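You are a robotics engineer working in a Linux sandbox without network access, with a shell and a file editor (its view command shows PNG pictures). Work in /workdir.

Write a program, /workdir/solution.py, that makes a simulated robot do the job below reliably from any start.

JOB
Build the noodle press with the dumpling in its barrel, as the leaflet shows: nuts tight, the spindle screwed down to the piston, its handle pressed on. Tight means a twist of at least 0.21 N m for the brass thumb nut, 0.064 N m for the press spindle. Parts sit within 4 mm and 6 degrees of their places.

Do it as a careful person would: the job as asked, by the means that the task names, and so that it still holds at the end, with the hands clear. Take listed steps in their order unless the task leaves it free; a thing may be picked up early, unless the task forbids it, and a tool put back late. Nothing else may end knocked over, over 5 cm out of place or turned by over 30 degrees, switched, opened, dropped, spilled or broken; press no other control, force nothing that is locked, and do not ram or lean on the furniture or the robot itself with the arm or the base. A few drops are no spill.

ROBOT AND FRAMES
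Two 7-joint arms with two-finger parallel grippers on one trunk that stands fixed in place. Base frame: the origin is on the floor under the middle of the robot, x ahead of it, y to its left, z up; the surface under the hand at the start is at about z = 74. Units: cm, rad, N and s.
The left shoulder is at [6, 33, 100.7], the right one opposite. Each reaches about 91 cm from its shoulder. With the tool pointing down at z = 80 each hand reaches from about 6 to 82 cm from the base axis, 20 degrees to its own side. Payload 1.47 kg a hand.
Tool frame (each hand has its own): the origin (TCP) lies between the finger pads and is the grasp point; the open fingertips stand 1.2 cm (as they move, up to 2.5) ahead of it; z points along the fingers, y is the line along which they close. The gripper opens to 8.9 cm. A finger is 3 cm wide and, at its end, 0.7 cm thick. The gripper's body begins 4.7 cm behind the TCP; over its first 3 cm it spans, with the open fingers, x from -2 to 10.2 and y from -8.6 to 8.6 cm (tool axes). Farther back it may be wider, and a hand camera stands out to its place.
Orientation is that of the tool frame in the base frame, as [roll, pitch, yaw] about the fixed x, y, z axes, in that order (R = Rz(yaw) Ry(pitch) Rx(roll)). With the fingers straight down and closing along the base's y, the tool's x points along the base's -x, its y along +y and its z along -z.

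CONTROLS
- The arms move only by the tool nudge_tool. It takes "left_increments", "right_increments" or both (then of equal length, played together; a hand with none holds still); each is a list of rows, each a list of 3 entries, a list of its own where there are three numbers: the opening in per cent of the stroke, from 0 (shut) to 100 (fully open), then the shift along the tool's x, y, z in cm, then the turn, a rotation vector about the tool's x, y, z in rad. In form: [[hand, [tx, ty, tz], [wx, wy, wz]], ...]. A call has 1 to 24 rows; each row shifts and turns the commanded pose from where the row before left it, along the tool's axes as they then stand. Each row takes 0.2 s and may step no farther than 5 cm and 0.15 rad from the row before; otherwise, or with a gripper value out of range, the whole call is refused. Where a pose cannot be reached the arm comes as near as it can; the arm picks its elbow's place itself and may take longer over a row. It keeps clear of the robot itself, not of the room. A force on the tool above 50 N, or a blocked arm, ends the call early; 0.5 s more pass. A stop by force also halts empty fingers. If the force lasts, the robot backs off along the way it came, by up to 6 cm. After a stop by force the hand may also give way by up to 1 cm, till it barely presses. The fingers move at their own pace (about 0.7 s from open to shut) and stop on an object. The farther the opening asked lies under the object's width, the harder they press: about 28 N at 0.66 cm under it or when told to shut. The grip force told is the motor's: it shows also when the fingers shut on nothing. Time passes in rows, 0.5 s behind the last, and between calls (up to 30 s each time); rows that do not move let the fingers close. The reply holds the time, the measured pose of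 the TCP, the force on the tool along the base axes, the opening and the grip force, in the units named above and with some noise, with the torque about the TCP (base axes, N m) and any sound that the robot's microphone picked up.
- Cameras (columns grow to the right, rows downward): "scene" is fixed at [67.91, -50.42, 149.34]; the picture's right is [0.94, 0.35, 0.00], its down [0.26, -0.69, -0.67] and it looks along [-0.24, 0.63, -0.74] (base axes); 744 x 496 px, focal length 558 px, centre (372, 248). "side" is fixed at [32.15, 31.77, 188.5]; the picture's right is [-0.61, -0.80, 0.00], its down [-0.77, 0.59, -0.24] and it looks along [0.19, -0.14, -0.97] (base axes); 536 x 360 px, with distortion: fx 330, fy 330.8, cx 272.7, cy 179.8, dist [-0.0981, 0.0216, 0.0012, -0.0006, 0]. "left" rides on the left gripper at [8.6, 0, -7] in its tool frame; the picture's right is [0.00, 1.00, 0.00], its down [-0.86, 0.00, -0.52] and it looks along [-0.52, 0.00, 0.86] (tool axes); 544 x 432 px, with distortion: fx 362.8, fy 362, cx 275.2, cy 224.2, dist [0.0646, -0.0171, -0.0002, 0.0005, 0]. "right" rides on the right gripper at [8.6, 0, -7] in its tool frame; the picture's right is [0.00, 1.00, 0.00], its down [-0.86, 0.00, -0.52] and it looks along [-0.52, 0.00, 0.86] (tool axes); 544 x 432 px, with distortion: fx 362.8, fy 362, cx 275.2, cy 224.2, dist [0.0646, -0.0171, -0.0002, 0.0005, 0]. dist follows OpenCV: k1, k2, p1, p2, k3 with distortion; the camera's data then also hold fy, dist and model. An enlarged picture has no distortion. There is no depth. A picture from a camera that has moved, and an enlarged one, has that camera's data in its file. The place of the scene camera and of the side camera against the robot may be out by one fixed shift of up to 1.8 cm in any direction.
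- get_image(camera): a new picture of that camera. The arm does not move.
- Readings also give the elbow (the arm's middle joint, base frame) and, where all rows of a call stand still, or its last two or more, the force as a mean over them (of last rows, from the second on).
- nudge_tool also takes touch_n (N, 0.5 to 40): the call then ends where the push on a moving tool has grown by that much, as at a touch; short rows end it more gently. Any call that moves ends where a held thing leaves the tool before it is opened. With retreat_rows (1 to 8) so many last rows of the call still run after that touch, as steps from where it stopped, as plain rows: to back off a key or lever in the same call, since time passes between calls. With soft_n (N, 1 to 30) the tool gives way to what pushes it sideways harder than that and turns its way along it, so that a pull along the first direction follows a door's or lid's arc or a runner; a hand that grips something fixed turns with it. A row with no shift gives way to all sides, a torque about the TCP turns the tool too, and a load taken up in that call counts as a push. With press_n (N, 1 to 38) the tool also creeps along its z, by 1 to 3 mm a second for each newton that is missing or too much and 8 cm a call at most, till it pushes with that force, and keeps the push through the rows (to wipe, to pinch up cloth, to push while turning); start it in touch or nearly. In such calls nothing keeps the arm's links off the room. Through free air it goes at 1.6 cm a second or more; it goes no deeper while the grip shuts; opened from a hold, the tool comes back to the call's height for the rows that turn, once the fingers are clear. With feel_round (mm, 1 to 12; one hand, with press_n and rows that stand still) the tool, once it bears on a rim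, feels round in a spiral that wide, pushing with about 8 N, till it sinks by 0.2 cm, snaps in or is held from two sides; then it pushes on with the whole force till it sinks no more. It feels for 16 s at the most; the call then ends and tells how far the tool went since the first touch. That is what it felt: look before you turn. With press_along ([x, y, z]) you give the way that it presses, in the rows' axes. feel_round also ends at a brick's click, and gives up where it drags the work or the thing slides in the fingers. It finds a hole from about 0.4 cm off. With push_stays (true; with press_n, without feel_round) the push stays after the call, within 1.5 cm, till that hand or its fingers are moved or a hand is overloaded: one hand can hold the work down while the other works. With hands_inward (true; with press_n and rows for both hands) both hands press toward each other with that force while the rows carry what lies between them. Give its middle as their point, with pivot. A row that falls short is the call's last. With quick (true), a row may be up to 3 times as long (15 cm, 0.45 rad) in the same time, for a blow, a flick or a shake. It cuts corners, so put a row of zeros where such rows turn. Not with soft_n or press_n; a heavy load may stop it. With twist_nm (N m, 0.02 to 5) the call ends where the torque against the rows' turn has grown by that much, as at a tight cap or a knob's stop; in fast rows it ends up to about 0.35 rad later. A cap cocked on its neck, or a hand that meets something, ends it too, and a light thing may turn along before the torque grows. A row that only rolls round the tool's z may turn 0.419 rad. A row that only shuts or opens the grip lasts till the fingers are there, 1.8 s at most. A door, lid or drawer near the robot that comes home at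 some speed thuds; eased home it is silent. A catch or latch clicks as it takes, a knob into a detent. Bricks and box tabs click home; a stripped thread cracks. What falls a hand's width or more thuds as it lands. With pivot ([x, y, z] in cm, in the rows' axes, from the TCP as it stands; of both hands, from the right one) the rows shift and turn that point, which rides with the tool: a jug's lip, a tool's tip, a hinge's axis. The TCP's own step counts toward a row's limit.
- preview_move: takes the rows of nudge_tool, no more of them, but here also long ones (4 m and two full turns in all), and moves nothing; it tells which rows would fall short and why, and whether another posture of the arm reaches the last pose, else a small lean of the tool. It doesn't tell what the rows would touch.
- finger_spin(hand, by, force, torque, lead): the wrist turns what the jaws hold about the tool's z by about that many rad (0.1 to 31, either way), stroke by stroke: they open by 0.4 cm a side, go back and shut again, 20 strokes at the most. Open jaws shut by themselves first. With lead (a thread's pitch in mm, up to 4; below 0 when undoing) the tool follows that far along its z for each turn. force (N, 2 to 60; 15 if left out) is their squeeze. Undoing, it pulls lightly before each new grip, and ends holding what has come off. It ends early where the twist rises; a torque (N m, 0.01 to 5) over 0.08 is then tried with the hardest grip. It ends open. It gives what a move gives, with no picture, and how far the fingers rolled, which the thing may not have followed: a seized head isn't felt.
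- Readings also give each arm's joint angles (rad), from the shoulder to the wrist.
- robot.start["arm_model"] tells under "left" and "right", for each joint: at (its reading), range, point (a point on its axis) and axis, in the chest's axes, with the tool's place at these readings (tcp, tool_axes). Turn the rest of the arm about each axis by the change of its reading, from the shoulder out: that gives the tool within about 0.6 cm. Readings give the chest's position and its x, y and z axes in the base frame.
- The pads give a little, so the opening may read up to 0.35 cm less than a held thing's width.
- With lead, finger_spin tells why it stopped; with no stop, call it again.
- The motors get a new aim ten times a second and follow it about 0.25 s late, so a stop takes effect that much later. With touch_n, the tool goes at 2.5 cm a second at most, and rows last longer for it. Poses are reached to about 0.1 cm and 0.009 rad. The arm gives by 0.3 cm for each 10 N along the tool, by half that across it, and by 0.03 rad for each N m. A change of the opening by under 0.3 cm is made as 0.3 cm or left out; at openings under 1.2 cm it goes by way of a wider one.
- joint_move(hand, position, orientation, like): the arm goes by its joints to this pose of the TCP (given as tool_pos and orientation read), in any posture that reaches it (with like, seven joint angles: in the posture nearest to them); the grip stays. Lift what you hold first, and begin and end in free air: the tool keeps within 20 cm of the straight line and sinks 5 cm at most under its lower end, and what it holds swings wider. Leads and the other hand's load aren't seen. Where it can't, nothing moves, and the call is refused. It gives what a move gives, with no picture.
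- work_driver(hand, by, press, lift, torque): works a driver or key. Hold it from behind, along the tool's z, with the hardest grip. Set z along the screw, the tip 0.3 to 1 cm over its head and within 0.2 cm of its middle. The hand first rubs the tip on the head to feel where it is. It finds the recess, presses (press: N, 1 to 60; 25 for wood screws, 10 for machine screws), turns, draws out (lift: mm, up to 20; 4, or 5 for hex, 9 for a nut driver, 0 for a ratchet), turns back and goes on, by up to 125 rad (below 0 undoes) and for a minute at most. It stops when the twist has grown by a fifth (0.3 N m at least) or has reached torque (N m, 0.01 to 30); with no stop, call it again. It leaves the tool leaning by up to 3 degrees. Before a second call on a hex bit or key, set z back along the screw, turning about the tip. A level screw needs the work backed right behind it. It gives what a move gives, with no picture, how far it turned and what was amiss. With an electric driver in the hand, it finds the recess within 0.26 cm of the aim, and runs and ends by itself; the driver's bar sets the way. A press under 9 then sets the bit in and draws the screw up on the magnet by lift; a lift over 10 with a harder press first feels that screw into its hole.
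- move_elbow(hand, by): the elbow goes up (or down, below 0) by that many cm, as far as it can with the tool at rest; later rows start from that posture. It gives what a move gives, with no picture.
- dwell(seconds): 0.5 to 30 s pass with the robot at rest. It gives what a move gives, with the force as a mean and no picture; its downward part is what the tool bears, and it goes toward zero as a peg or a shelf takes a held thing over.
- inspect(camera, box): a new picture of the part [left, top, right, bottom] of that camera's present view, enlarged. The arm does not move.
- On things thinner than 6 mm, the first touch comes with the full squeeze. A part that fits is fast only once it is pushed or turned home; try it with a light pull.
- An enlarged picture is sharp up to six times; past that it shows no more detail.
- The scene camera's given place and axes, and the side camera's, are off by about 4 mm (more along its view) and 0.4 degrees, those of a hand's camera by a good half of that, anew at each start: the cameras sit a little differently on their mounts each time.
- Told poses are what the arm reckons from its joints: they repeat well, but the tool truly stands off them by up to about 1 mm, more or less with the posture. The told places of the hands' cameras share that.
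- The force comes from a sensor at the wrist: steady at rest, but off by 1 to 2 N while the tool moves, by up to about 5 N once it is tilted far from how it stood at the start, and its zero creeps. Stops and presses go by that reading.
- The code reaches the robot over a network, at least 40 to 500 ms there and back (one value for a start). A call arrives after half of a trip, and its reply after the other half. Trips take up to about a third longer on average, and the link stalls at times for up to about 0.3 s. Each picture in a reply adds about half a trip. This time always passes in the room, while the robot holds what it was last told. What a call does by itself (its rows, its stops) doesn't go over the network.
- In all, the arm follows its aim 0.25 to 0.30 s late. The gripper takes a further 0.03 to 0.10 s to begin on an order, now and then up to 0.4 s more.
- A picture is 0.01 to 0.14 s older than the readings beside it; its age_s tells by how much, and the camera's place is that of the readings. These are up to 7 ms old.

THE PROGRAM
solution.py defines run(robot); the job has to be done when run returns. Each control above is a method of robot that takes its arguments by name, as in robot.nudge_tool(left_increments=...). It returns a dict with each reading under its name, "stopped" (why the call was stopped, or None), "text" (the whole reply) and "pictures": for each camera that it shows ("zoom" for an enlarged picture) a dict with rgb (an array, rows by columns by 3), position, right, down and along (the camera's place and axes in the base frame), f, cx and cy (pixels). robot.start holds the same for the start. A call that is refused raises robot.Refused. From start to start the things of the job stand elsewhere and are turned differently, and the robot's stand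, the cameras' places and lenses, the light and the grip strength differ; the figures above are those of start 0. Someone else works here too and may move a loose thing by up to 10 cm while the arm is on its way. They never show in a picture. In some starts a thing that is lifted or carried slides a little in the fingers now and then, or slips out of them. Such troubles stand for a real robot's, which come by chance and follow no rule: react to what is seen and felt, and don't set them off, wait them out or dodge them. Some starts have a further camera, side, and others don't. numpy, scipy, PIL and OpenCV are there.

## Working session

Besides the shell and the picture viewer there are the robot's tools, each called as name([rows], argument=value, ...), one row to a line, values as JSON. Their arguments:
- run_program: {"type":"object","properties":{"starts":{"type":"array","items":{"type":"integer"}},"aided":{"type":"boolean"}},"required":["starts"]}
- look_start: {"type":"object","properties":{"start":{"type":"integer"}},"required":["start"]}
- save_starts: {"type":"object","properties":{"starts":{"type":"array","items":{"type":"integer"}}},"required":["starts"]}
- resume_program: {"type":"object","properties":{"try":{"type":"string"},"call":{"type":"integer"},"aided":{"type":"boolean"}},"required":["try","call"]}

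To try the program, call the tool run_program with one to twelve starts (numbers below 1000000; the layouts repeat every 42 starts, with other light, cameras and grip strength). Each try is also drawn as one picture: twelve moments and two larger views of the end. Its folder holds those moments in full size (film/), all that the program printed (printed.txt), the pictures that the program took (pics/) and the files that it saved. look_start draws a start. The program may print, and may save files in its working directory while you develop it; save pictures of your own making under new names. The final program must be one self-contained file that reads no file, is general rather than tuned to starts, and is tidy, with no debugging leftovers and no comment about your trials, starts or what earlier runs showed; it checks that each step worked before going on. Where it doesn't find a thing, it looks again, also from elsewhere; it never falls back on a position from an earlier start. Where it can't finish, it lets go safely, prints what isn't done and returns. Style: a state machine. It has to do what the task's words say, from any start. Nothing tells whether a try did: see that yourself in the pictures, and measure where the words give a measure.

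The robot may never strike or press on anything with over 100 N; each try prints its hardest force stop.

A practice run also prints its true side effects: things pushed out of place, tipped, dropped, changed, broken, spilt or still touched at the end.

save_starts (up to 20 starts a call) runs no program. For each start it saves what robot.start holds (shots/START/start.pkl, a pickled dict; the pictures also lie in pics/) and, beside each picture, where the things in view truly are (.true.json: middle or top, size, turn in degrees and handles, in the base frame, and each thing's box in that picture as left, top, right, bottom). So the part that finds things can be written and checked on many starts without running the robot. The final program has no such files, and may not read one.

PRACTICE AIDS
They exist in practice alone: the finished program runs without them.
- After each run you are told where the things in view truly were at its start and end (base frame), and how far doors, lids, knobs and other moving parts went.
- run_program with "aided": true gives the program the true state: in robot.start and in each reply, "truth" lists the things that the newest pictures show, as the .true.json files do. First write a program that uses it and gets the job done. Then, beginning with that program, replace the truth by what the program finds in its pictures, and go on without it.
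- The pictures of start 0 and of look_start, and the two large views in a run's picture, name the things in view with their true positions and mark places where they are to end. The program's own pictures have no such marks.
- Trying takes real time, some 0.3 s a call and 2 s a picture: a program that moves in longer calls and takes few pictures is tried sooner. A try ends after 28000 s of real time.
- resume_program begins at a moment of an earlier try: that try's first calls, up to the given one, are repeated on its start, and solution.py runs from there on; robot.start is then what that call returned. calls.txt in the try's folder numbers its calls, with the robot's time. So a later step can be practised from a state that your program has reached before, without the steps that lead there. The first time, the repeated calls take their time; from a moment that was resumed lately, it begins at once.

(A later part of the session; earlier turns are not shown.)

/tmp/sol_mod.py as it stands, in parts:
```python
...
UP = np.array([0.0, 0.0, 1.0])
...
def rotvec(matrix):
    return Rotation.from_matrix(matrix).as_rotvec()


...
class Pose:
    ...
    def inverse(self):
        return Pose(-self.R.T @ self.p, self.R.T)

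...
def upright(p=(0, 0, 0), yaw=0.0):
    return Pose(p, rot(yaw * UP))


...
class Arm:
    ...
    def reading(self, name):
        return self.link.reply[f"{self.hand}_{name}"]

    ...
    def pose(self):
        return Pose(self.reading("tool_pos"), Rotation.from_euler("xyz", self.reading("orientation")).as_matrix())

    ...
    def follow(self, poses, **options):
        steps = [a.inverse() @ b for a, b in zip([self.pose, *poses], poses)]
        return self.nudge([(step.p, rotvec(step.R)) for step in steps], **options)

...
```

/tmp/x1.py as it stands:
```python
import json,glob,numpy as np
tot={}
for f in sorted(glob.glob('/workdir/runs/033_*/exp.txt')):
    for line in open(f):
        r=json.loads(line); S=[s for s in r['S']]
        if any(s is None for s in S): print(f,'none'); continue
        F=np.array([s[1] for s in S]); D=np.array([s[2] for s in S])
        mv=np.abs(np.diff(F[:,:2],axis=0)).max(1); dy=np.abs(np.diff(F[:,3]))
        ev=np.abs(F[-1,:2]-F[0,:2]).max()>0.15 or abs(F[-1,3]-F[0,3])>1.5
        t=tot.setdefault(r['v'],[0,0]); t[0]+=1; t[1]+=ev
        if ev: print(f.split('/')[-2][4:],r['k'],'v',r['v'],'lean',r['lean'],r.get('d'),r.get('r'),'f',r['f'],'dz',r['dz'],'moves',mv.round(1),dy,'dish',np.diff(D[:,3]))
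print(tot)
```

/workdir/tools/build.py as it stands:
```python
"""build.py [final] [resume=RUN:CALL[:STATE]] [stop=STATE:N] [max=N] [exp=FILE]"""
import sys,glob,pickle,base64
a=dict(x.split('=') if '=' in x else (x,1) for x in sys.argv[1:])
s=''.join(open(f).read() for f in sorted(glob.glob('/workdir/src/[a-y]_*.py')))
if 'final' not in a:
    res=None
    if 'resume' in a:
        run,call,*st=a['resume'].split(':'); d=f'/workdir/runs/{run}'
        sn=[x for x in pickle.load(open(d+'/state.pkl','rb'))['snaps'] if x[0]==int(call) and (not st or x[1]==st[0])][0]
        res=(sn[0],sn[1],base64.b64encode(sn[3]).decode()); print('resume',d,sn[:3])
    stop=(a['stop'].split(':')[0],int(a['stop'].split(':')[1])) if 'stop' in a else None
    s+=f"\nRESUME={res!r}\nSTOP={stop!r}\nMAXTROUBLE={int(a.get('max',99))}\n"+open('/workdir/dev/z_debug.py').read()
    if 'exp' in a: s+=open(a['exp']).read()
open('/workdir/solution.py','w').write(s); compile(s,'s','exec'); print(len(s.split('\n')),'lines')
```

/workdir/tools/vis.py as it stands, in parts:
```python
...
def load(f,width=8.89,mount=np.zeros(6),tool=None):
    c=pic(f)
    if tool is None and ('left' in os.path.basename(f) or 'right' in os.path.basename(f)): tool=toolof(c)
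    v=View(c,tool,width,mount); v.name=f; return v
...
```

run_program(starts=[27,28,30,34,39], aided=true)

```text
start 27: the program ran to its end; ended at 347 s after 181 calls; force stops 2, the hardest at 77 N; side effects: press leg2 is still touched; picture: runs/043_start27/film.png
truly, at the start (base frame, cm): cast iron press foot middle [61.2, 15.0, 75.6], turned -90.0 degrees; catch dish middle [50.5, 35.6, 75.2], turned -88.0 degrees; three-cornered plate middle [51.2, 56.2, 74.8], turned -88.0 degrees; three-armed yoke middle [66.7, 56.6, 75.4], turned -88.0 degrees; press leg middle [72.2, -3.5, 84.4], turned -90.0 degrees; brass sleeve middle [62.7, -3.5, 79.1], turned -90.0 degrees; press leg middle [72.2, -11.0, 84.4], turned -90.0 degrees; brass sleeve middle [62.7, -11.0, 79.1], turned -90.0 degrees; press leg middle [72.2, -18.5, 84.4], turned -90.0 degrees; brass sleeve middle [62.7, -18.5, 79.1], turned -90.0 degrees; holed die cup middle [61.5, 34.9, 75.6], turned -88.0 degrees; press barrel middle [62.7, -28.0, 77.5], turned -90.0 degrees; rice dumpling middle [48.7, -28.0, 76.1], turned -90.0 degrees; press piston middle [54.2, -18.5, 77.0], turned -90.0 degrees; brass thumb nut middle [47.2, -3.5, 75.1], turned -90.0 degrees; brass thumb nut middle [47.2, -11.0, 75.1], turned -90.0 degrees
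truly, at the end (base frame, cm): cast iron press foot middle [62.0, 11.9, 75.7], turned -127.0 degrees; catch dish middle [62.2, 12.0, 76.4], turned -117.0 degrees; three-cornered plate middle [51.2, 56.2, 74.8], turned -88.0 degrees; three-armed yoke middle [66.7, 56.6, 75.4], turned -88.0 degrees; press leg middle [67.2, 7.6, 85.9], turned -127.0 degrees; brass sleeve middle [62.9, -4.9, 79.1], turned -91.0 degrees; press leg middle [62.9, 19.1, 85.5], turned -7.0 degrees; brass sleeve middle [62.8, -12.4, 79.1], turned -91.0 degrees; press leg middle [55.5, 9.3, 85.7], turned -67.0 degrees; brass sleeve middle [62.8, -19.9, 79.1], turned -91.0 degrees; holed die cup middle [61.5, 34.9, 75.6], turned -88.0 degrees; press barrel middle [62.7, -28.8, 77.5], turned -90.0 degrees; rice dumpling middle [48.7, -28.9, 76.1], turned -90.0 degrees; press piston middle [54.2, -19.3, 77.0], turned -90.0 degrees; brass thumb nut middle [47.4, -4.3, 75.1], turned -90.0 degrees; brass thumb nut middle [47.3, -11.9, 75.1], turned -90.0 degrees
  jump leg [ 0.   -0.04  0.98] in CHECK (call 67)
  jump foot [ 0.47 -0.6  -0.  ] in CHECK (call 88)
T0 [219.0, [61.6, 14.4, 75.6, -93.0, 0], [61.6, 14.6, 76.2, -76.0, 0], [68.8, 14.0, 85.4, -93.0, 0], [58.4, 20.9, 85.4, 27.0, 0], [57.6, 8.4, 85.5, -33.0, 0], [-0.4, 0.3, -0.1]]
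steady left [66.26 21.74 78.11] (np.float64(2.42598513252593), np.float64(11.466581629742695), np.float64(0.45146535071512695))
touch True [0.02 0.01 0.  ] [234.5, [61.6, 14.4, 75.6, -93.0, 0], [61.6, 14.6, 76.2, -76.0, 0], [68.8, 14.0, 85.4, -93.0, 0], [58.4, 20.9, 85.4, 27.0, 0], [57.6, 8.4, 85.5, -33.0, 0], [0.0, 0.3, 0.1]]
pressed [ 0.05  0.04 -0.04] [-8.8, 3.6, 22.0] [0.9, -0.3, -1.2] [-0.02, -0.17, 0.0] [237.8, [61.6, 14.4, 75.6, -93.0, 0], [61.6, 14.6, 76.2, -76.0, 0], [68.8, 14.0, 85.4, -93.0, 0], [58.4, 20.9, 85.4, 27.0, 0], [57.6, 8.4, 85.5, -33.0, 0], [-8.8, 3.6, 22.0]]
bad [347.4, [62.1, 12.0, 75.7, -126.0, 1], [62.2, 12.1, 76.4, -116.0, 1], [67.5, 7.7, 85.9, -126.0, 3], [63.2, 19.1, 85.5, -6.0, 2], [55.6, 9.3, 85.7, -66.0, 1], [0.0, -0.1, -0.2]]
cycles 10 clock 347.4
clock 347.4 calls 181 left to do 15

start 28: the program ran to its end; ended at 324 s after 150 calls; force stops 1, the hardest at 59 N; side effects: none; picture: runs/043_start28/film.png
truly, at the start (base frame, cm): cast iron press foot middle [46.2, 15.0, 75.6], turned -90.0 degrees; catch dish middle [36.0, 34.5, 75.2], turned -90.0 degrees; three-cornered plate middle [37.2, 55.0, 74.8], turned -90.0 degrees; three-armed yoke middle [52.7, 55.1, 75.4], turned -90.0 degrees; press leg middle [57.2, -3.5, 84.4], turned -90.0 degrees; brass sleeve middle [47.7, -3.5, 79.1], turned -90.0 degrees; press leg middle [57.2, -11.0, 84.4], turned -90.0 degrees; brass sleeve middle [47.7, -11.0, 79.1], turned -90.0 degrees; press leg middle [57.2, -18.5, 84.4], turned -90.0 degrees; brass sleeve middle [47.7, -18.5, 79.1], turned -90.0 degrees; holed die cup middle [47.0, 33.6, 75.6], turned -90.0 degrees; press barrel middle [47.7, -28.0, 77.5], turned -90.0 degrees; rice dumpling middle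 [33.7, -28.0, 76.1], turned -90.0 degrees; press piston middle [39.2, -18.5, 77.0], turned -90.0 degrees; brass thumb nut middle [32.2, -3.5, 75.1], turned -90.0 degrees; brass thumb nut middle [32.2, -11.0, 75.1], turned -90.0 degrees
truly, at the end (base frame, cm): cast iron press foot middle [46.2, 14.1, 75.6], turned -93.0 degrees; catch dish middle [46.3, 14.0, 76.2], turned -106.0 degrees; three-cornered plate middle [37.2, 55.0, 74.8], turned -90.0 degrees; three-armed yoke middle [52.7, 55.1, 75.4], turned -90.0 degrees; press leg middle [53.4, 13.7, 85.4], turned -93.0 degrees; brass sleeve middle [47.7, -3.5, 79.1], turned -90.0 degrees; press leg middle [42.9, 20.5, 85.4], turned -63.0 degrees; brass sleeve middle [47.7, -11.0, 79.1], turned -90.0 degrees; press leg middle [26.0, 8.3, 74.9], turned -119.0 degrees; brass sleeve middle [47.7, -18.5, 79.1], turned -90.0 degrees; holed die cup middle [47.0, 33.6, 75.6], turned -90.0 degrees; press barrel middle [47.7, -28.0, 77.5], turned -90.0 degrees; rice dumpling middle [33.7, -28.0, 76.1], turned -90.0 degrees; press piston middle [39.2, -18.5, 77.0], turned -90.0 degrees; brass thumb nut middle [32.2, -3.5, 75.1], turned -90.0 degrees; brass thumb nut middle [32.2, -11.0, 75.1], turned -90.0 degrees
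T0 [234.6, [46.2, 15.0, 75.6, -90.0, 0], [46.2, 15.1, 76.2, -92.0, 0], [53.4, 15.0, 85.4, -90.0, 0], [42.6, 21.2, 85.4, -60.0, 0], [42.6, 8.8, 85.5, -30.0, 0], [0.0, 0.0, 0.5]]
steady left [50.37 22.53 78.11] (np.float64(2.43668928916774), np.float64(7.664246355469159), np.float64(0.16853240434510885))
touch True [0.04 0.02 0.01] [251.3, [46.2, 15.0, 75.6, -90.0, 0], [46.2, 15.1, 76.2, -92.0, 0], [53.4, 15.0, 85.4, -90.0, 0], [42.6, 21.2, 85.4, -60.0, 0], [42.6, 8.8, 85.5, -30.0, 0], [-0.2, 0.0, 1.1]]
pressed [0.07 0.   0.  ] [-5.4, 1.7, 21.9] [0.2, -0.1, -0.5] [0.01, -0.01, 0.01] [254.9, [46.2, 15.0, 75.6, -90.0, 0], [46.2, 15.1, 76.2, -92.0, 0], [53.4, 15.0, 85.4, -90.0, 0], [42.6, 21.2, 85.4, -60.0, 0], [42.6, 8.8, 85.5, -30.0, 0], [-5.4, 1.7, 21.9]]
bad [323.9, [46.2, 14.1, 75.6, -93.0, 0], [46.3, 14.0, 76.2, -106.0, 0], [53.4, 13.7, 85.4, -93.0, 0], [42.9, 20.5, 85.4, -63.0, 0], [26.0, 8.3, 74.9, -119.0, 90], [-0.1, 0.0, 0.5]]
cycles 6 clock 323.9
clock 323.9 calls 150 left to do 15

start 30: the program ran to its end; ended at 289 s after 136 calls; force stops 1, the hardest at 62 N; side effects: press leg1 on the floor; press leg2 is still touched; picture: runs/043_start30/film.png
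truly, at the start (base frame, cm): cast iron press foot middle [47.4, 25.4, 75.6], turned -91.0 degrees; catch dish middle [36.0, 46.3, 75.2], turned -86.0 degrees; three-cornered plate middle [36.0, 66.8, 74.8], turned -86.0 degrees; three-armed yoke middle [51.5, 67.8, 75.4], turned -86.0 degrees; press leg middle [57.2, 6.5, 84.4], turned -90.0 degrees; brass sleeve middle [47.7, 6.5, 79.1], turned -90.0 degrees; press leg middle [57.2, -1.0, 84.4], turned -90.0 degrees; brass sleeve middle [47.7, -1.0, 79.1], turned -90.0 degrees; press leg middle [57.2, -8.5, 84.4], turned -90.0 degrees; brass sleeve middle [47.7, -8.5, 79.1], turned -90.0 degrees; holed die cup middle [47.1, 46.0, 75.6], turned -86.0 degrees; press barrel middle [47.7, -18.0, 77.5], turned -90.0 degrees; rice dumpling middle [33.7, -18.0, 76.1], turned -90.0 degrees; press piston middle [39.2, -8.5, 77.0], turned -90.0 degrees; brass thumb nut middle [32.2, 6.5, 75.1], turned -90.0 degrees; brass thumb nut middle [32.2, -1.0, 75.1], turned -90.0 degrees
truly, at the end (base frame, cm): cast iron press foot middle [50.2, 23.3, 75.6], turned -90.0 degrees; catch dish middle [50.3, 23.2, 76.2], turned -74.0 degrees; three-cornered plate middle [36.0, 66.8, 74.8], turned -86.0 degrees; three-armed yoke middle [51.5, 67.8, 75.4], turned -86.0 degrees; press leg middle [57.4, 23.3, 85.4], turned 0.0 degrees; brass sleeve middle [47.7, 6.5, 79.1], turned -90.0 degrees; press leg middle [16.2, 67.9, 0.9], turned -127.0 degrees; brass sleeve middle [47.7, -1.0, 79.1], turned -90.0 degrees; press leg middle [46.6, 16.8, 85.5], turned -30.0 degrees; brass sleeve middle [47.7, -8.5, 79.1], turned -90.0 degrees; holed die cup middle [47.1, 46.0, 75.6], turned -86.0 degrees; press barrel middle [47.7, -18.0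, 77.5], turned -90.0 degrees; rice dumpling middle [33.7, -18.0, 76.1], turned -90.0 degrees; press piston middle [39.2, -8.5, 77.0], turned -90.0 degrees; brass thumb nut middle [32.2, 6.5, 75.1], turned -90.0 degrees; brass thumb nut middle [32.2, -1.0, 75.1], turned -90.0 degrees
T0 [225.5, [47.4, 25.4, 75.6, -91.0, 0], [47.4, 25.4, 76.2, -72.0, 0], [54.6, 25.3, 85.4, -1.0, 0], [43.9, 31.6, 85.4, -61.0, 0], [43.8, 19.2, 85.5, -31.0, 0], [0.5, -0.4, -0.4]]
steady left [51.47 32.89 78.11] (np.float64(2.8772645575532008), np.float64(7.888016130584456), np.float64(0.16700301955745234))
touch True [-0.09 -0.08  0.01] [241.4, [47.4, 25.4, 75.6, -91.0, 0], [47.4, 25.4, 76.2, -72.0, 0], [54.6, 25.3, 85.4, -1.0, 0], [43.9, 31.6, 85.4, -61.0, 0], [43.7, 19.2, 85.5, -31.0, 0], [-0.9, -0.9, 0.5]]
pressed [-0.08 -0.07  0.  ] [-9.4, -1.3, 22.4] [0.6, 0.0, -1.3] [0.03, -0.04, 0.0] [244.9, [47.4, 25.4, 75.6, -91.0, 0], [47.4, 25.4, 76.2, -72.0, 0], [54.6, 25.3, 85.4, -1.0, 0], [43.9, 31.6, 85.4, -61.0, 0], [43.7, 19.2, 85.5, -31.0, 0], [-9.4, -1.3, 22.4]]
bad [289.1, [50.2, 23.3, 75.6, -90.0, 0], [50.3, 23.2, 76.2, -74.0, 0], [57.4, 23.3, 85.4, 0.0, 0], [16.2, 67.9, 0.9, -127.0, 90], [46.6, 16.8, 85.5, -30.0, 2], [-0.9, -1.1, 0.3]]
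cycles 4 clock 289.1
clock 289.1 calls 136 left to do 15

start 34: the program ran to its end; ended at 429 s after 177 calls; force stops 2, the hardest at 64 N; side effects: press foot is still touched; picture: runs/043_start34/film.png
truly, at the start (base frame, cm): cast iron press foot middle [66.2, 10.0, 75.6], turned -90.0 degrees; catch dish middle [54.7, 32.1, 75.2], turned -89.0 degrees; three-cornered plate middle [55.6, 52.7, 74.8], turned -89.0 degrees; three-armed yoke middle [71.1, 53.0, 75.4], turned -89.0 degrees; press leg middle [77.2, -8.5, 84.4], turned -90.0 degrees; brass sleeve middle [67.7, -8.5, 79.1], turned -90.0 degrees; press leg middle [77.2, -16.0, 84.4], turned -90.0 degrees; brass sleeve middle [67.7, -16.0, 79.1], turned -90.0 degrees; press leg middle [77.2, -23.5, 84.4], turned -90.0 degrees; brass sleeve middle [67.7, -23.5, 79.1], turned -90.0 degrees; holed die cup middle [65.8, 31.4, 75.6], turned -89.0 degrees; press barrel middle [67.7, -33.0, 77.5], turned -90.0 degrees; rice dumpling middle [53.7, -33.0, 76.1], turned -90.0 degrees; press piston middle [59.2, -23.5, 77.0], turned -90.0 degrees; brass thumb nut middle [52.2, -8.5, 75.1], turned -90.0 degrees; brass thumb nut middle [52.2, -16.0, 75.1], turned -90.0 degrees
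truly, at the end (base frame, cm): cast iron press foot middle [63.7, 12.4, 75.6], turned -119.0 degrees; catch dish middle [63.4, 11.0, 76.5], turned -100.0 degrees; three-cornered plate middle [55.6, 52.7, 74.8], turned -89.0 degrees; three-armed yoke middle [71.1, 53.0, 75.4], turned -89.0 degrees; press leg middle [70.0, 8.8, 85.4], turned -29.0 degrees; brass sleeve middle [67.7, -8.5, 79.1], turned -90.0 degrees; press leg middle [63.6, 19.6, 85.4], turned -89.0 degrees; brass sleeve middle [67.7, -16.0, 79.1], turned -90.0 degrees; press leg middle [47.1, 14.5, 74.8], turned -19.0 degrees; brass sleeve middle [67.7, -23.5, 79.1], turned -90.0 degrees; holed die cup middle [65.8, 31.4, 75.6], turned -89.0 degrees; press barrel middle [67.7, -33.0, 77.5], turned -90.0 degrees; rice dumpling middle [53.7, -33.0, 76.1], turned -90.0 degrees; press piston middle [59.2, -23.5, 77.0], turned -90.0 degrees; brass thumb nut middle [52.2, -8.5, 75.1], turned -90.0 degrees; brass thumb nut middle [52.2, -16.0, 75.1], turned -90.0 degrees
T0 [262.6, [66.2, 10.0, 75.6, -90.0, 0], [66.2, 10.0, 76.2, -88.0, 0], [73.4, 10.0, 85.4, 0.0, 0], [62.6, 16.2, 85.4, -60.0, 0], [62.7, 3.8, 85.5, -30.0, 0], [0.1, 0.1, 0.6]]
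steady left [69.99 17.82 78.11] (np.float64(2.8429726903942014), np.float64(10.990125928710453), np.float64(0.4912373366009031))
touch True [-0.03 -0.07 -0.02] [279.1, [66.2, 10.0, 75.6, -90.0, 0], [66.2, 10.0, 76.2, -88.0, 0], [73.4, 10.0, 85.4, 0.0, 0], [62.6, 16.2, 85.4, -60.0, 0], [62.7, 3.8, 85.5, -30.0, 0], [0.2, 0.6, 0.4]]
pressed [ 0.07 -0.05  0.  ] [-9.5, 4.0, 21.4] [-0.4, -0.3, -0.9] [0.07, -0.03, -0.02] [282.9, [66.2, 10.0, 75.6, -90.0, 0], [66.2, 10.0, 76.2, -88.0, 0], [73.4, 10.0, 85.4, 0.0, 0], [62.6, 16.2, 85.4, -60.0, 0], [62.6, 3.8, 85.5, -30.0, 0], [-9.5, 4.0, 21.4]]
bad [428.4, [63.7, 12.4, 75.6, -119.0, 0], [63.4, 11.0, 76.5, -100.0, 4], [70.0, 8.8, 85.4, -29.0, 0], [63.6, 19.6, 85.4, -89.0, 0], [47.1, 14.5, 74.8, -19.0, 90], [-0.2, 1.3, 4.1]]
cycles 11 clock 428.4
clock 428.4 calls 177 left to do 15

start 39: the program ran to its end; ended at 397 s after 203 calls; force stops 2, the hardest at 58 N; side effects: none; picture: runs/043_start39/film.png
truly, at the start (base frame, cm): cast iron press foot middle [61.2, 15.0, 75.6], turned -90.0 degrees; catch dish middle [49.4, 35.9, 75.2], turned -93.0 degrees; three-cornered plate middle [51.8, 56.3, 74.8], turned -93.0 degrees; three-armed yoke middle [67.3, 55.4, 75.4], turned -93.0 degrees; press leg middle [72.2, -3.5, 84.4], turned -90.0 degrees; brass sleeve middle [62.7, -3.5, 79.1], turned -90.0 degrees; press leg middle [72.2, -11.0, 84.4], turned -90.0 degrees; brass sleeve middle [62.7, -11.0, 79.1], turned -90.0 degrees; press leg middle [72.2, -18.5, 84.4], turned -90.0 degrees; brass sleeve middle [62.7, -18.5, 79.1], turned -90.0 degrees; holed die cup middle [60.3, 34.3, 75.6], turned -93.0 degrees; press barrel middle [62.7, -28.0, 77.5], turned -90.0 degrees; rice dumpling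 middle [48.7, -28.0, 76.1], turned -90.0 degrees; press piston middle [54.2, -18.5, 77.0], turned -90.0 degrees; brass thumb nut middle [47.2, -3.5, 75.1], turned -90.0 degrees; brass thumb nut middle [47.2, -11.0, 75.1], turned -90.0 degrees
truly, at the end (base frame, cm): cast iron press foot middle [59.9, 13.3, 75.6], turned -104.0 degrees; catch dish middle [59.8, 13.1, 76.2], turned -96.0 degrees; three-cornered plate middle [51.8, 56.3, 74.8], turned -93.0 degrees; three-armed yoke middle [67.3, 55.4, 75.4], turned -93.0 degrees; press leg middle [68.3, 11.0, 86.5], turned -104.0 degrees; brass sleeve middle [62.8, -4.1, 79.1], turned -90.0 degrees; press leg middle [63.6, 31.7, 75.6], turned 166.0 degrees; brass sleeve middle [62.8, -11.6, 79.1], turned -90.0 degrees; press leg middle [54.9, 8.1, 85.4], turned -44.0 degrees; brass sleeve middle [62.8, -19.1, 79.1], turned -90.0 degrees; holed die cup middle [60.4, 34.3, 75.6], turned -93.0 degrees; press barrel middle [62.7, -28.4, 77.5], turned -90.0 degrees; rice dumpling middle [48.7, -28.4, 76.1], turned -90.0 degrees; press piston middle [54.2, -18.9, 77.0], turned -90.0 degrees; brass thumb nut middle [47.3, -3.9, 75.1], turned -90.0 degrees; brass thumb nut middle [47.3, -11.4, 75.1], turned -90.0 degrees
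T0 [225.4, [61.2, 15.0, 75.6, -90.0, 0], [61.2, 15.1, 76.2, -78.0, 0], [68.4, 15.0, 85.4, -90.0, 0], [57.6, 21.3, 85.4, 30.0, 0], [57.6, 8.9, 85.5, -30.0, 1], [-0.2, -0.3, -0.2]]
steady left [65.38 22.61 78.11] (np.float64(2.4291816292504413), np.float64(11.312753163027738), np.float64(0.42707259343543535))
touch True [ 0.04 -0.    0.03] [241.5, [61.2, 15.0, 75.6, -90.0, 0], [61.2, 15.1, 76.2, -78.0, 0], [68.4, 15.0, 85.4, -90.0, 0], [57.6, 21.3, 85.4, 30.0, 0], [57.6, 8.9, 85.5, -30.0, 1], [-0.5, -1.2, -1.2]]
pressed [ 0.12 -0.    0.04] [-10.0, 2.4, 23.1] [-0.4, 0.2, -1.3] [-0.04, -0.18, -0.03] [244.9, [61.2, 15.0, 75.6, -90.0, 0], [61.2, 15.1, 76.2, -78.0, 0], [68.4, 15.0, 85.4, -90.0, 0], [57.6, 21.3, 85.4, 30.0, 0], [57.6, 8.9, 85.5, -30.0, 1], [-10.0, 2.4, 23.1]]
bad [396.9, [59.9, 13.3, 75.6, -104.0, 0], [59.8, 13.1, 76.2, -96.0, 0], [68.3, 11.0, 86.5, -104.0, 9], [63.6, 31.7, 75.6, 166.0, 95], [54.9, 8.1, 85.4, -44.0, 0], [-0.7, -1.5, -1.2]]
cycles 14 clock 396.9
clock 396.9 calls 203 left to do 15
```

```bash
cd /workdir; cat > /tmp/x6.py <<'EOF'
import json,glob,numpy as np,sys
for f in sorted(glob.glob(f'/workdir/runs/{sys.argv[1]}_*/exp.txt')):
    print(f)
    for line in open(f):
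        r=json.loads(line); S=[s for s in r['S'] if s and len(s)>=7]
        if not S: continue
        F=np.array([s[1] for s in S]); mv=np.hypot(*(F[-1,:2]-F[0,:2]))
        print(' ',r['k'],r.get('d'),r.get('r'),'dz',r.get('dz'),'f',r['f'],'t',r['t'],'leg',S[0][5][2:],'cut',r['cut'],'n',len(S),'mv',round(mv,1),'hold',S[0][-1][2],S[-1][-1][2])
EOF
python3 /tmp/x6.py 043; grep -h -n "stopped\|heard" runs/043_start28/log.txt | tail -8 | cut -c1-420
```

```text
/workdir/runs/043_start27/exp.txt
  0 None None dz None f [0.9, -0.3, -1.2] t [-0.02, -0.17, 0.0] leg [85.5, -33.0, 0] cut False n 3 mv 0.0 hold 22.0 22.0
  1 [0.04, -0.01, 0.0] [0.1, 0.5, 1.3] dz 0.0 f [0.7, 0.1, -0.6] t [0.0, -0.16, -0.01] leg [85.5, -33.0, 1] cut False n 4 mv 0.0 hold 21.9 21.9
  2 [0.0, -0.0, 0.0] [0.3, -0.4, -1.2] dz 0.02 f [0.8, 0.3, -0.5] t [0.02, -0.14, 0.02] leg [85.5, -34.0, 0] cut False n 3 mv 0.0 hold 21.9 21.9
  3 [-0.05, 0.05, 0.0] [0.7, 0.7, 1.7] dz 0.02 f [1.1, -0.2, -0.7] t [-0.03, -0.24, -0.02] leg [85.5, -32.0, 1] cut False n 3 mv 0.0 hold 21.8 21.9
  4 [-0.02, 0.06, 0.0] [-0.2, -1.0, 0.0] dz -0.01 f [1.1, -1.0, -0.1] t [-0.1, -0.18, -0.01] leg [85.5, -33.0, 1] cut False n 3 mv 0.0 hold 22.6 21.9
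  5 [0.01, -0.1, 0.0] [0.1, -0.2, -2.8] dz 0.02 f [0.9, 0.1, -0.5] t [0.0, -0.12, 0.01] leg [85.5, -35.0, 1] cut False n 3 mv 0.0 hold 21.8 21.9
  6 [0.03, 0.02, 0.0] [0.1, 0.5, 1.6] dz -0.01 f [0.6, -0.4, -0.6] t [-0.09, -0.12, -0.01] leg [85.5, -33.0, 1] cut False n 3 mv 0.0 hold 21.7 21.8
  7 [-0.01, 0.0, 0.0] [-0.0, -0.8, 0.1] dz 0.02 f [1.8, -0.5, -1.1] t [-0.11, -0.23, -0.01] leg [85.5, -33.0, 1] cut False n 3 mv 0.0 hold 21.9 21.7
  8 [0.05, -0.01, 0.0] [0.3, -0.1, -1.9] dz -0.01 f [0.7, 0.1, -0.4] t [0.0, -0.17, -0.01] leg [85.5, -35.0, 0] cut False n 3 mv 0.0 hold 21.9 21.9
  9 [0.05, 0.03, 0.0] [-1.3, 0.2, 0.7] dz 0.03 f [0.7, 0.3, -0.9] t [-0.01, -0.14, 0.0] leg [85.5, -34.0, 2] cut True n 14 mv 2.5 hold 21.8 -0.2
/workdir/runs/043_start28/exp.txt
  0 None None dz None f [0.2, -0.1, -0.5] t [0.01, -0.01, 0.01] leg [85.5, -30.0, 0] cut False n 3 mv 0.0 hold 21.9 21.8
  1 [-0.04, -0.02, 0.0] [1.1, 0.7, 0.1] dz 0.02 f [0.6, 0.0, -0.2] t [0.06, -0.04, 0.01] leg [85.5, -30.0, 1] cut False n 3 mv 0.0 hold 21.8 22.1
  2 [0.03, -0.06, 0.0] [0.3, 0.4, 0.5] dz -0.02 f [0.1, 1.0, -0.6] t [0.05, 0.09, 0.02] leg [85.5, -30.0, 1] cut False n 3 mv 0.0 hold 21.6 22.3
  3 [-0.05, 0.06, 0.0] [0.7, 0.6, 2.5] dz -0.03 f [0.7, -0.1, -0.6] t [0.02, -0.04, 0.01] leg [85.5, -29.0, 1] cut False n 3 mv 0.0 hold 21.9 21.8
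  4 [0.06, 0.07, 0.0] [-0.3, -0.4, -0.4] dz 0.02 f [0.7, 0.1, -0.6] t [0.04, 0.01, 0.0] leg [85.5, -29.0, 1] cut False n 4 mv 0.0 hold 21.9 21.7
  5 [0.01, -0.04, 0.0] [0.5, 0.3, 0.4] dz 0.01 f [0.9, 0.6, -0.1] t [-0.03, -0.04, 0.01] leg [85.5, -30.0, 1] cut True n 8 mv 0.9 hold 22.0 0.5
/workdir/runs/043_start30/exp.txt
  0 None None dz None f [0.6, 0.0, -1.3] t [0.03, -0.04, 0.0] leg [85.5, -31.0, 0] cut False n 3 mv 0.0 hold 22.4 22.3
  1 [-0.01, 0.08, 0.0] [-0.2, 0.5, -1.6] dz 0.02 f [0.2, 0.1, -0.6] t [-0.01, -0.1, 0.0] leg [85.5, -32.0, 1] cut False n 4 mv 0.0 hold 22.1 22.0
  2 [0.02, 0.01, 0.0] [-0.1, -0.1, -2.3] dz 0.0 f [1.0, -0.5, -0.5] t [0.09, -0.05, 0.0] leg [85.5, -33.0, 0] cut False n 3 mv 0.0 hold 21.4 21.0
  3 [0.02, -0.03, 0.0] [-0.4, -0.3, 2.4] dz -0.01 f [0.6, 0.0, -0.1] t [0.05, -0.02, -0.05] leg [85.5, -29.0, 0] cut True n 8 mv 3.5 hold 21.4 0.3
/workdir/runs/043_start34/exp.txt
  0 None None dz None f [-0.4, -0.3, -0.9] t [0.07, -0.03, -0.02] leg [85.5, -30.0, 0] cut False n 3 mv 0.0 hold 21.4 21.4
  1 [-0.05, 0.08, 0.0] [0.6, -0.8, -0.0] dz 0.03 f [0.2, 0.3, -0.7] t [0.08, -0.14, -0.02] leg [85.5, -30.0, 1] cut False n 3 mv 0.0 hold 21.6 21.6
  2 [-0.06, 0.04, 0.0] [1.0, 0.9, -1.6] dz 0.01 f [-1.0, 0.4, -0.3] t [0.13, 0.03, 0.02] leg [85.5, -31.0, 1] cut False n 3 mv 0.0 hold 21.4 21.7
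  3 [-0.06, 0.03, 0.0] [0.8, -0.1, 0.6] dz 0.0 f [-0.2, 0.3, 0.0] t [0.09, -0.02, -0.02] leg [85.5, -29.0, 1] cut False n 3 mv 0.0 hold 21.1 21.4
  4 [-0.04, -0.04, 0.0] [0.6, 0.5, -0.6] dz 0.02 f [-0.6, 0.3, -0.2] t [0.2, 0.08, 0.0] leg [85.5, -30.0, 1] cut False n 3 mv 0.0 hold 20.9 21.4
  5 [-0.02, -0.02, 0.0] [0.3, 0.9, 0.2] dz 0.0 f [-0.6, 0.2, 2.0] t [0.1, 0.08, 0.0] leg [85.5, -30.0, 1] cut False n 3 mv 0.0 hold 21.3 21.3
  6 [0.04, -0.02, 0.0] [-0.6, -0.5, 2.0] dz -0.06 f [-0.4, 0.1, 0.0] t [0.14, 0.12, 0.0] leg [85.5, -28.0, 1] cut False n 3 mv 0.0 hold 21.2 21.4
  7 [0.01, -0.02, 0.0] [-0.4, 0.2, 0.1] dz 0.02 f [-0.6, 0.0, 1.4] t [0.13, 0.06, -0.01] leg [85.5, -29.0, 1] cut False n 3 mv 0.0 hold 21.1 21.3
  8 [0.04, 0.01, 0.0] [0.3, 0.5, 1.0] dz -0.07 f [-1.0, 0.1, 1.3] t [0.13, 0.13, -0.01] leg [85.5, -29.0, 1] cut False n 3 mv 0.0 hold 21.5 21.1
  9 [-0.0, 0.03, 0.0] [-0.4, 0.0, 1.0] dz 0.02 f [-1.2, -0.1, 1.3] t [0.11, 0.11, -0.02] leg [85.5, -29.0, 1] cut False n 3 mv 0.0 hold 21.2 21.3
  10 [-0.01, 0.05, 0.0] [0.5, 0.2, -0.8] dz 0.01 f [-0.6, -0.1, -0.2] t [0.14, 0.01, -0.01] leg [85.5, -30.0, 0] cut True n 7 mv 3.5 hold 21.3 4.1
/workdir/runs/043_start39/exp.txt
  0 None None dz None f [-0.4, 0.2, -1.3] t [-0.04, -0.18, -0.03] leg [85.5, -30.0, 1] cut False n 3 mv 0.0 hold 23.1 22.9
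  1 [-0.01, -0.03, 0.0] [-0.9, -0.1, -0.9] dz 0.0 f [-0.2, 0.1, 0.7] t [0.07, -0.18, -0.04] leg [85.5, -31.0, 1] cut False n 4 mv 0.0 hold 22.6 22.8
  2 [-0.04, -0.01, 0.0] [0.4, 0.0, 0.4] dz -0.03 f [0.1, 0.0, -0.7] t [-0.01, -0.31, -0.04] leg [85.5, -30.0, 0] cut False n 3 mv 0.0 hold 23.2 22.7
  3 [0.05, -0.08, 0.0] [-0.5, 0.1, -1.4] dz 0.02 f [-1.6, 0.2, 1.3] t [0.01, -0.08, -0.04] leg [85.5, -31.0, 0] cut False n 3 mv 0.0 hold 22.6 22.7
  4 [-0.05, 0.03, 0.0] [0.7, -0.5, 0.6] dz 0.02 f [-0.2, 0.4, -0.8] t [0.09, -0.21, -0.03] leg [85.5, -30.0, 1] cut False n 3 mv 0.0 hold 22.6 22.6
  5 [0.05, -0.06, 0.0] [-0.1, -0.3, -1.2] dz -0.07 f [-1.1, 0.3, -0.7] t [0.01, -0.14, -0.04] leg [85.5, -31.0, 0] cut False n 3 mv 0.0 hold 22.6 22.7
  6 [-0.01, -0.01, 0.0] [-0.3, -0.1, -0.6] dz -0.01 f [-1.4, -0.3, 1.3] t [-0.01, -0.09, -0.04] leg [85.5, -31.0, 0] cut False n 3 mv 0.0 hold 22.5 22.5
  7 [0.03, -0.1, 0.0] [-0.5, -0.9, 1.9] dz 0.01 f [-0.6, 0.3, -1.0] t [0.09, -0.19, -0.04] leg [85.5, -29.0, 1] cut False n 3 mv 0.0 hold 22.5 22.6
  8 [-0.06, -0.04, 0.0] [0.1, 0.1, -1.5] dz -0.01 f [-0.4, 0.3, -0.8] t [0.07, -0.23, -0.03] leg [85.5, -31.0, 0] cut False n 3 mv 0.0 hold 22.6 22.6
  9 [-0.03, -0.01, 0.0] [0.4, 0.8, -0.3] dz -0.03 f [-0.9, -0.7, -0.5] t [-0.01, -0.21, -0.05] leg [85.5, -30.0, 1] cut False n 3 mv 0.0 hold 22.3 22.5
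  10 [-0.0, -0.04, 0.0] [-0.0, -0.2, -0.5] dz -0.02 f [0.1, 0.2, -0.8] t [-0.01, -0.3, -0.05] leg [85.5, -31.0, 1] cut False n 3 mv 0.0 hold 22.5 22.4
  11 [-0.05, 0.0, 0.0] [-0.6, -0.1, -0.5] dz 0.01 f [-1.3, 0.1, -0.6] t [-0.03, -0.18, -0.05] leg [85.5, -30.0, 1] cut False n 3 mv 0.0 hold 22.2 22.4
  12 [-0.04, -0.04, 0.0] [0.0, -0.4, -1.2] dz -0.03 f [-0.7, 0.4, -1.0] t [0.03, -0.29, -0.06] leg [85.5, -32.0, 0] cut False n 3 mv 0.0 hold 22.3 22.4
  13 [-0.06, 0.04, 0.0] [1.1, 0.1, 0.8] dz 0.02 f [-0.3, -0.2, -0.6] t [0.01, -0.2, -0.02] leg [85.5, -31.0, 1] cut True n 10 mv 2.1 hold 22.5 -1.2
208:   #105 [234.6] R nudge 14 {'touch_n': 4} p[42.62  8.83 91.76] f[0.4 0.  0. ] t[0.01 0.03 0.  ] w0.79 g28.0 q[ 0.38  1.76 -0.1 ] stopped in row 11 (right hand): the force on the tool changed by as much as was asked; the commanded pose now lies on the row's line, as far along as the tool got
214:   #111 [251.3] L nudge 10 {'touch_n': 5} p[50.41 22.55 78.12] f[-0.2  0.   1.1] t[ 0.12 -0.01 -0.01] w0.0 g21.4 q[-0.66  1.89 -2.76] stopped in row 4 (left hand): the force on the tool changed by as much as was asked; the commanded pose now lies on the row's line, as far along as the tool got
221:   #118 [266.9] R nudge 10 {'touch_n': 6} p[42.76  8.51 91.84] f[ 0.6  0.  -0.2] t[ 0.06 -0.04  0.01] w0.79 g27.8 q[ 0.39  1.77 -0.13] stopped in row 8 (right hand): the force on the tool changed by as much as was asked; the commanded pose now lies on the row's line, as far along as the tool got
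227:   #124 [278.5] R nudge 10 {'touch_n': 6} p[42.74  8.7  91.8 ] f[ 0.1  1.  -0.6] t[0.05 0.09 0.02] w0.79 g28.3 q[ 0.39  1.76 -0.11] stopped in row 9 (right hand): the force on the tool changed by as much as was asked; the commanded pose now lies on the row's line, as far along as the tool got
233:   #130 [289.9] R nudge 10 {'touch_n': 6} p[42.7   8.8  91.79] f[ 0.7 -0.1 -0.6] t[ 0.02 -0.04  0.01] w0.79 g27.6 q[ 0.4   1.76 -0.15] stopped in row 9 (right hand): the force on the tool changed by as much as was asked; the commanded pose now lies on the row's line, as far along as the tool got
239:   #136 [301.4] R nudge 10 {'touch_n': 6} p[42.58  9.03 91.78] f[ 0.7  0.1 -0.6] t[0.04 0.01 0.  ] w0.79 g27.9 q[ 0.39  1.76 -0.08] stopped in row 9 (right hand): the force on the tool changed by as much as was asked; the commanded pose now lies on the row's line, as far along as the tool got
246:   #143 [314.3] R nudge 10 {'touch_n': 6} p[42.76  8.73 91.82] f[ 0.9  0.6 -0.1] t[-0.03 -0.04  0.01] w0.79 g28.0 q[ 0.39  1.76 -0.12] stopped in row 8 (right hand): the force on the tool changed by as much as was asked; the commanded pose now lies on the row's line, as far along as the tool got
247:   #144 [315.6] R nudge 6  p[42.81  8.67 91.83] f[0.2 0.4 0.4] t[-0.05  0.05  0.01] w6.0 g0.1 q[ 0.39  1.77 -0.12] stops so far: 1, the hardest at 59 N | stopped in row 1 (left hand): the force on the tool passed its limit at 59 N (the readings are from after the stop); the commanded pose is now the measured one
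```

```bash
cd /workdir; python3 /tmp/x5.py; ls runs | grep -E "^03[34]"; cat dev/x1.py | head -50
```

```text
yaw0 -2:2/66 -1:8/178 0:13/317 1:16/186 2:3/55
yaw1 -2:0/20 -1:3/152 0:34/464 1:5/146 2:0/20
tilt0 0:14/404 1:27/389 2:1/9
z0 85.4:0/2 85.5:23/553 85.6:3/42 85.7:1/20 85.8:8/118 85.9:7/65 86.0:0/2
ryaw -4:0/3 -3:1/12 -2:2/59 -1:6/172 0:11/311 1:12/165 2:7/70 3:2/8 4:1/2
rtilt 0.0:2/71 0.2:8/232 0.4:20/333 0.6:9/116 0.8:3/44 1.0:0/6
d 0:1/44 1:7/220 2:19/321 3:11/166 4:3/39 5:1/11 6:0/1
run 10:4/84 16:1/6 17:3/84 18:2/84 19:1/7 20:7/84 21:3/84 22:2/47 23:4/84 24:4/70 26:7/84 7:4/84
v,tilt (0, 0):3/112 (0, 1):5/86 (1, 0):3/116 (1, 1):5/86 (2, 0):7/120 (2, 1):8/82 (3, 0):1/56 (3, 1):9/135 (3, 2):1/9
flat 0.0:3/100 0.5:23/457 1.0:16/188 1.5:0/45 2.0:0/11 2.5:0/1
tz -3:0/1 -2:0/13 -1:2/54 0:33/551 1:5/127 2:2/54 3:0/1 4:0/1
n 2:0/748 3:34/46 4:6/6 5:2/2
dish False:10/763 True:32/39
yaw0|v03 -2:0/22 -1:4/92 0:5/170 1:9/94 2:1/20
[(np.float64(0.4), np.float64(0.4), 3), (np.float64(0.3), np.float64(0.3), 3), (np.float64(0.8), np.float64(0.8), 3), (np.float64(0.8), np.float64(1.5), 4), (np.float64(0.2), np.float64(0.2), 3), (np.float64(1.0), np.float64(1.0), 3), (np.float64(0.5), np.float64(0.5), 3), (np.float64(1.1), np.float64(1.7), 4), (np.float64(1.1), np.float64(3.0), 5), (np.float64(0.4), np.float64(0.4), 3), (np.float64(0.5), np.float64(0.5), 3), (np.float64(1.2), np.float64(0.3), 4), (np.float64(0.3), np.float64(0.3), 3), (np.float64(0.9), np.float64(0.9), 3), (np.float64(0.3), np.float64(0.3), 3), (np.float64(0.4), np.float64(0.4), 3), (np.float64(1.2), np.float64(1.2), 3), (np.float64(0.9), np.float64(0.9), 3), (np.float64(1.7), np.float64(1.7), 3), (np.float64(0.7), np.float64(0.7), 3), (np.float64(0.3), np.float64(0.3), 3), (np.float64(1.1), np.float64(1.1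), 3), (np.float64(0.7), np.float64(0.7), 3), (np.float64(0.2), np.float64(0.2), 3), (np.float64(1.1), np.float64(1.1), 3), (np.float64(1.5), np.float64(1.5), 3), (np.float64(0.5), np.float64(0.5), 3), (np.float64(0.5), np.float64(0.5), 3), (np.float64(0.2), np.float64(0.2), 3), (np.float64(0.3), np.float64(0.3), 3), (np.float64(0.5), np.float64(0.5), 3), (np.float64(0.2), np.float64(0.2), 3), (np.float64(0.8), np.float64(1.0), 4), (np.float64(1.0), np.float64(1.3), 4), (np.float64(0.3), np.float64(0.3), 3), (np.float64(0.5), np.float64(0.5), 3), (np.float64(0.3), np.float64(0.3), 3), (np.float64(0.4), np.float64(1.9), 5), (np.float64(0.6), np.float64(0.6), 3), (np.float64(0.3), np.float64(0.3), 3), (np.float64(0.8), np.float64(0.9), 4), (np.float64(0.2), np.float64(0.2), 3)]
033_start0
033_start1
033_start10
033_start11
033_start13
033_start2
033_start3
033_start5
033_start6
033_start7
033_start8
033_start9
034_start10
034_start16
034_start17
034_start18
034_start19
034_start20
034_start21
034_start22
034_start23
034_start24
034_start26
034_start7

def experiment(job):
    import json
    arm, step, link = job.arm, job.step, job.link
    rng = np.random.default_rng(int(link.reply['clock'] * 1000))
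    out = open('exp.txt', 'w')
    def truth():
        T = link.reply.get('truth', [])
        f = [t for t in T if t['name'].endswith('foot')]
        if not f: return None
        f = f[0]; near = [t for t in T if t['name'].split()[-1] in ('dish', 'leg') and np.hypot(*(np.array(t['centre']) - f['centre'])[:2]) < 10]
        near.sort(key=lambda t: t['name'])
        return [round(link.reply['clock'], 1)] + [[*t['centre'], t['yaw'], t['tilt']] for t in [f] + near]
    def fpose(T): return upright([*T[1][:2], 74], rad(T[1][3]))
    link.call('get_image', camera='scene'); T0 = truth()
    F0, seat0 = fpose(T0), arm.pose
    tip0 = arm.load.pose.p.copy(); arm.load = None
    for k in range(42):
        v = k % 4; rec = dict(k=k, v=v, lean=job.plan.take.lean)
        if k:
            link.call('get_image', camera='scene'); T = truth()
            if len(T) < 4 or T[3][4] > 3: break
            M = fpose(T) @ F0.inverse(); seat = M @ seat0; tip = M(tip0)
            arm.follow([seat @ Pose(-step.back * UP), *arm.between(seat @ Pose(-step.back * UP), seat, 2.0)])
            arm.grip(0)
            if arm.width < 0.5: break
            d = np.r_[rng.normal(0, 0.04, 2), 0]; r = rng.normal(0, [0.004, 0.004, 0.015]); rec['d'], rec['r'] = d.round(2).tolist(), (r * 57.3).round(1).tolist()
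            goal = Pose(tip + d, rot(r)) @ Pose(-tip) @ seat
            arm.follow([seat + 0.9 * UP, goal + 0.9 * UP, goal + 0.4 * UP])
            arm.creep(-1.2 * UP, 4 if v == 1 else 14, 0.1)
            if v == 2: arm.follow([arm.pose + 0.2 * UP])
        rec['f'], rec['t'], rec['dz'] = arm.reading('ft_force'), arm.reading('ft_torque'), round(arm.pose.p[2] - seat0.p[2], 2)
        S = [truth()]
        if v == 3:
            arm.grip(1.25); S.append(truth()); link.call('dwell', seconds=0.5)
        arm.grip(3.0); S.append(truth())
        arm.follow(arm.between(arm.pose, arm.pose @ Pose(-step.back * UP), 1.5)); S.append(truth())
        for _ in range(12):
            link.call('dwell', seconds=0.5); S.append(truth())
            if S[-1] and S[-2] and S[-1][1:] == S[-2][1:]: break
        rec['S'] = S
        print(json.dumps(rec), file=out, flush=True)
    print('cycles', k, 'clock', link.reply['clock'])
```

```bash
cd /workdir; cat > dev/x7.py <<'EOF'

def experiment(job):
    arm, step, link = job.arm, job.step, job.link
    def truth():
        T = link.reply.get('truth', [])
        f = [t for t in T if t['name'].endswith('foot')]
        if not f: return None
        f = f[0]; near = [t for t in T if t['name'].split()[-1] in ('leg',) and np.hypot(*(np.array(t['centre']) - f['centre'])[:2]) < 10]
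        return [[*t['centre'], t['yaw'], t['tilt']] for t in [f] + near]
    seat = arm.pose; axis = upright(arm.load.pose.p)
    def turned(a, dz): return axis @ upright(dz * UP, a) @ axis.inverse() @ seat
    out = open('exp.txt', 'w')
    def show(tag):
        print(tag, 'yaw', round(rotvec(arm.pose.R @ seat.R.T)[2], 3), 'tip', (arm.load.pose.p - axis.p).round(2), 'f', arm.reading('ft_force'), 't', arm.reading('ft_torque'), truth(), file=out, flush=True)
    show('start')
    for dz in (-0.2,):
        for a in [0, .02, .04, .06, .08, .10, .12, .10, .08, .06, .04, .02, 0, -.02, -.04, -.06, -.08, -.10, -.12, -.09, -.06, -.03, 0]:
            g = turned(a, dz); arm.follow([g, g, g]); show(f'{a} {dz}')
    for d in [0.1, 0.2, 0.3, 0.4, 0.5, 0.3, 0.1, 0, -0.1, -0.2, -0.3, -0.4, -0.5]:
        g = seat + [d, 0, 0.3]; arm.follow([g, g, g]); show(f'x {d}')
EOF
python3 tools/build.py stop=RELEASE:17 exp=dev/x7.py
```

```text
1795 lines
```

run_program(starts=[27,28], aided=true)

```text
start 27: the program ran to its end; ended at 177 s after 98 calls; force stops 0; side effects: press leg0 is still touched; picture: runs/044_start27/film.png
truly, at the start (base frame, cm): cast iron press foot middle [61.2, 15.0, 75.6], turned -90.0 degrees; catch dish middle [50.5, 35.6, 75.2], turned -88.0 degrees; three-cornered plate middle [51.2, 56.2, 74.8], turned -88.0 degrees; three-armed yoke middle [66.7, 56.6, 75.4], turned -88.0 degrees; press leg middle [72.2, -3.5, 84.4], turned -90.0 degrees; brass sleeve middle [62.7, -3.5, 79.1], turned -90.0 degrees; press leg middle [72.2, -11.0, 84.4], turned -90.0 degrees; brass sleeve middle [62.7, -11.0, 79.1], turned -90.0 degrees; press leg middle [72.2, -18.5, 84.4], turned -90.0 degrees; brass sleeve middle [62.7, -18.5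, 79.1], turned -90.0 degrees; holed die cup middle [61.5, 34.9, 75.6], turned -88.0 degrees; press barrel middle [62.7, -28.0, 77.5], turned -90.0 degrees; rice dumpling middle [48.7, -28.0, 76.1], turned -90.0 degrees; press piston middle [54.2, -18.5, 77.0], turned -90.0 degrees; brass thumb nut middle [47.2, -3.5, 75.1], turned -90.0 degrees; brass thumb nut middle [47.2, -11.0, 75.1], turned -90.0 degrees
truly, at the end (base frame, cm): cast iron press foot middle [61.2, 15.0, 75.6], turned -90.0 degrees; catch dish middle [61.2, 15.0, 76.2], turned -74.0 degrees; three-cornered plate middle [51.2, 56.2, 74.8], turned -88.0 degrees; three-armed yoke middle [66.7, 56.6, 75.4], turned -88.0 degrees; press leg middle [68.1, 15.0, 86.3], turned -90.0 degrees; brass sleeve middle [62.7, -3.5, 79.1], turned -90.0 degrees; press leg middle [72.2, -11.0, 84.4], turned -90.0 degrees; brass sleeve middle [62.7, -11.0, 79.1], turned -90.0 degrees; press leg middle [72.2, -18.5, 84.4], turned -90.0 degrees; brass sleeve middle [62.7, -18.5, 79.1], turned -90.0 degrees; holed die cup middle [61.5, 34.9, 75.6], turned -88.0 degrees; press barrel middle [62.7, -28.0, 77.5], turned -90.0 degrees; rice dumpling middle [48.7, -28.0, 76.1], turned -90.0 degrees; press piston middle [54.2, -18.5, 77.0], turned -90.0 degrees; brass thumb nut middle [47.2, -3.5, 75.1], turned -90.0 degrees; brass thumb nut middle [47.2, -11.0, 75.1], turned -90.0 degrees
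clock 177.4 calls 98 left to do 17

start 28: the program ran to its end; ended at 239 s after 116 calls; force stops 0; side effects: press leg0 is still touched; picture: runs/044_start28/film.png
truly, at the start (base frame, cm): cast iron press foot middle [46.2, 15.0, 75.6], turned -90.0 degrees; catch dish middle [36.0, 34.5, 75.2], turned -90.0 degrees; three-cornered plate middle [37.2, 55.0, 74.8], turned -90.0 degrees; three-armed yoke middle [52.7, 55.1, 75.4], turned -90.0 degrees; press leg middle [57.2, -3.5, 84.4], turned -90.0 degrees; brass sleeve middle [47.7, -3.5, 79.1], turned -90.0 degrees; press leg middle [57.2, -11.0, 84.4], turned -90.0 degrees; brass sleeve middle [47.7, -11.0, 79.1], turned -90.0 degrees; press leg middle [57.2, -18.5, 84.4], turned -90.0 degrees; brass sleeve middle [47.7, -18.5, 79.1], turned -90.0 degrees; holed die cup middle [47.0, 33.6, 75.6], turned -90.0 degrees; press barrel middle [47.7, -28.0, 77.5], turned -90.0 degrees; rice dumpling middle [33.7, -28.0, 76.1], turned -90.0 degrees; press piston middle [39.2, -18.5, 77.0], turned -90.0 degrees; brass thumb nut middle [32.2, -3.5, 75.1], turned -90.0 degrees; brass thumb nut middle [32.2, -11.0, 75.1], turned -90.0 degrees
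truly, at the end (base frame, cm): cast iron press foot middle [46.2, 15.0, 75.6], turned -90.0 degrees; catch dish middle [46.1, 15.0, 76.2], turned -90.0 degrees; three-cornered plate middle [37.2, 55.0, 74.8], turned -90.0 degrees; three-armed yoke middle [52.7, 55.1, 75.4], turned -90.0 degrees; press leg middle [53.1, 15.0, 86.1], turned -90.0 degrees; brass sleeve middle [47.7, -3.5, 79.1], turned -90.0 degrees; press leg middle [57.2, -11.0, 84.4], turned -90.0 degrees; brass sleeve middle [47.7, -11.0, 79.1], turned -90.0 degrees; press leg middle [57.2, -18.5, 84.4], turned -90.0 degrees; brass sleeve middle [47.7, -18.5, 79.1], turned -90.0 degrees; holed die cup middle [47.0, 33.6, 75.6], turned -90.0 degrees; press barrel middle [47.7, -28.0, 77.5], turned -90.0 degrees; rice dumpling middle [33.7, -28.0, 76.1], turned -90.0 degrees; press piston middle [39.2, -18.5, 77.0], turned -90.0 degrees; brass thumb nut middle [32.2, -3.5, 75.1], turned -90.0 degrees; brass thumb nut middle [32.2, -11.0, 75.1], turned -90.0 degrees
  (call 32, REACH)
dish: it is not where it was
clock 238.7 calls 116 left to do 17
```

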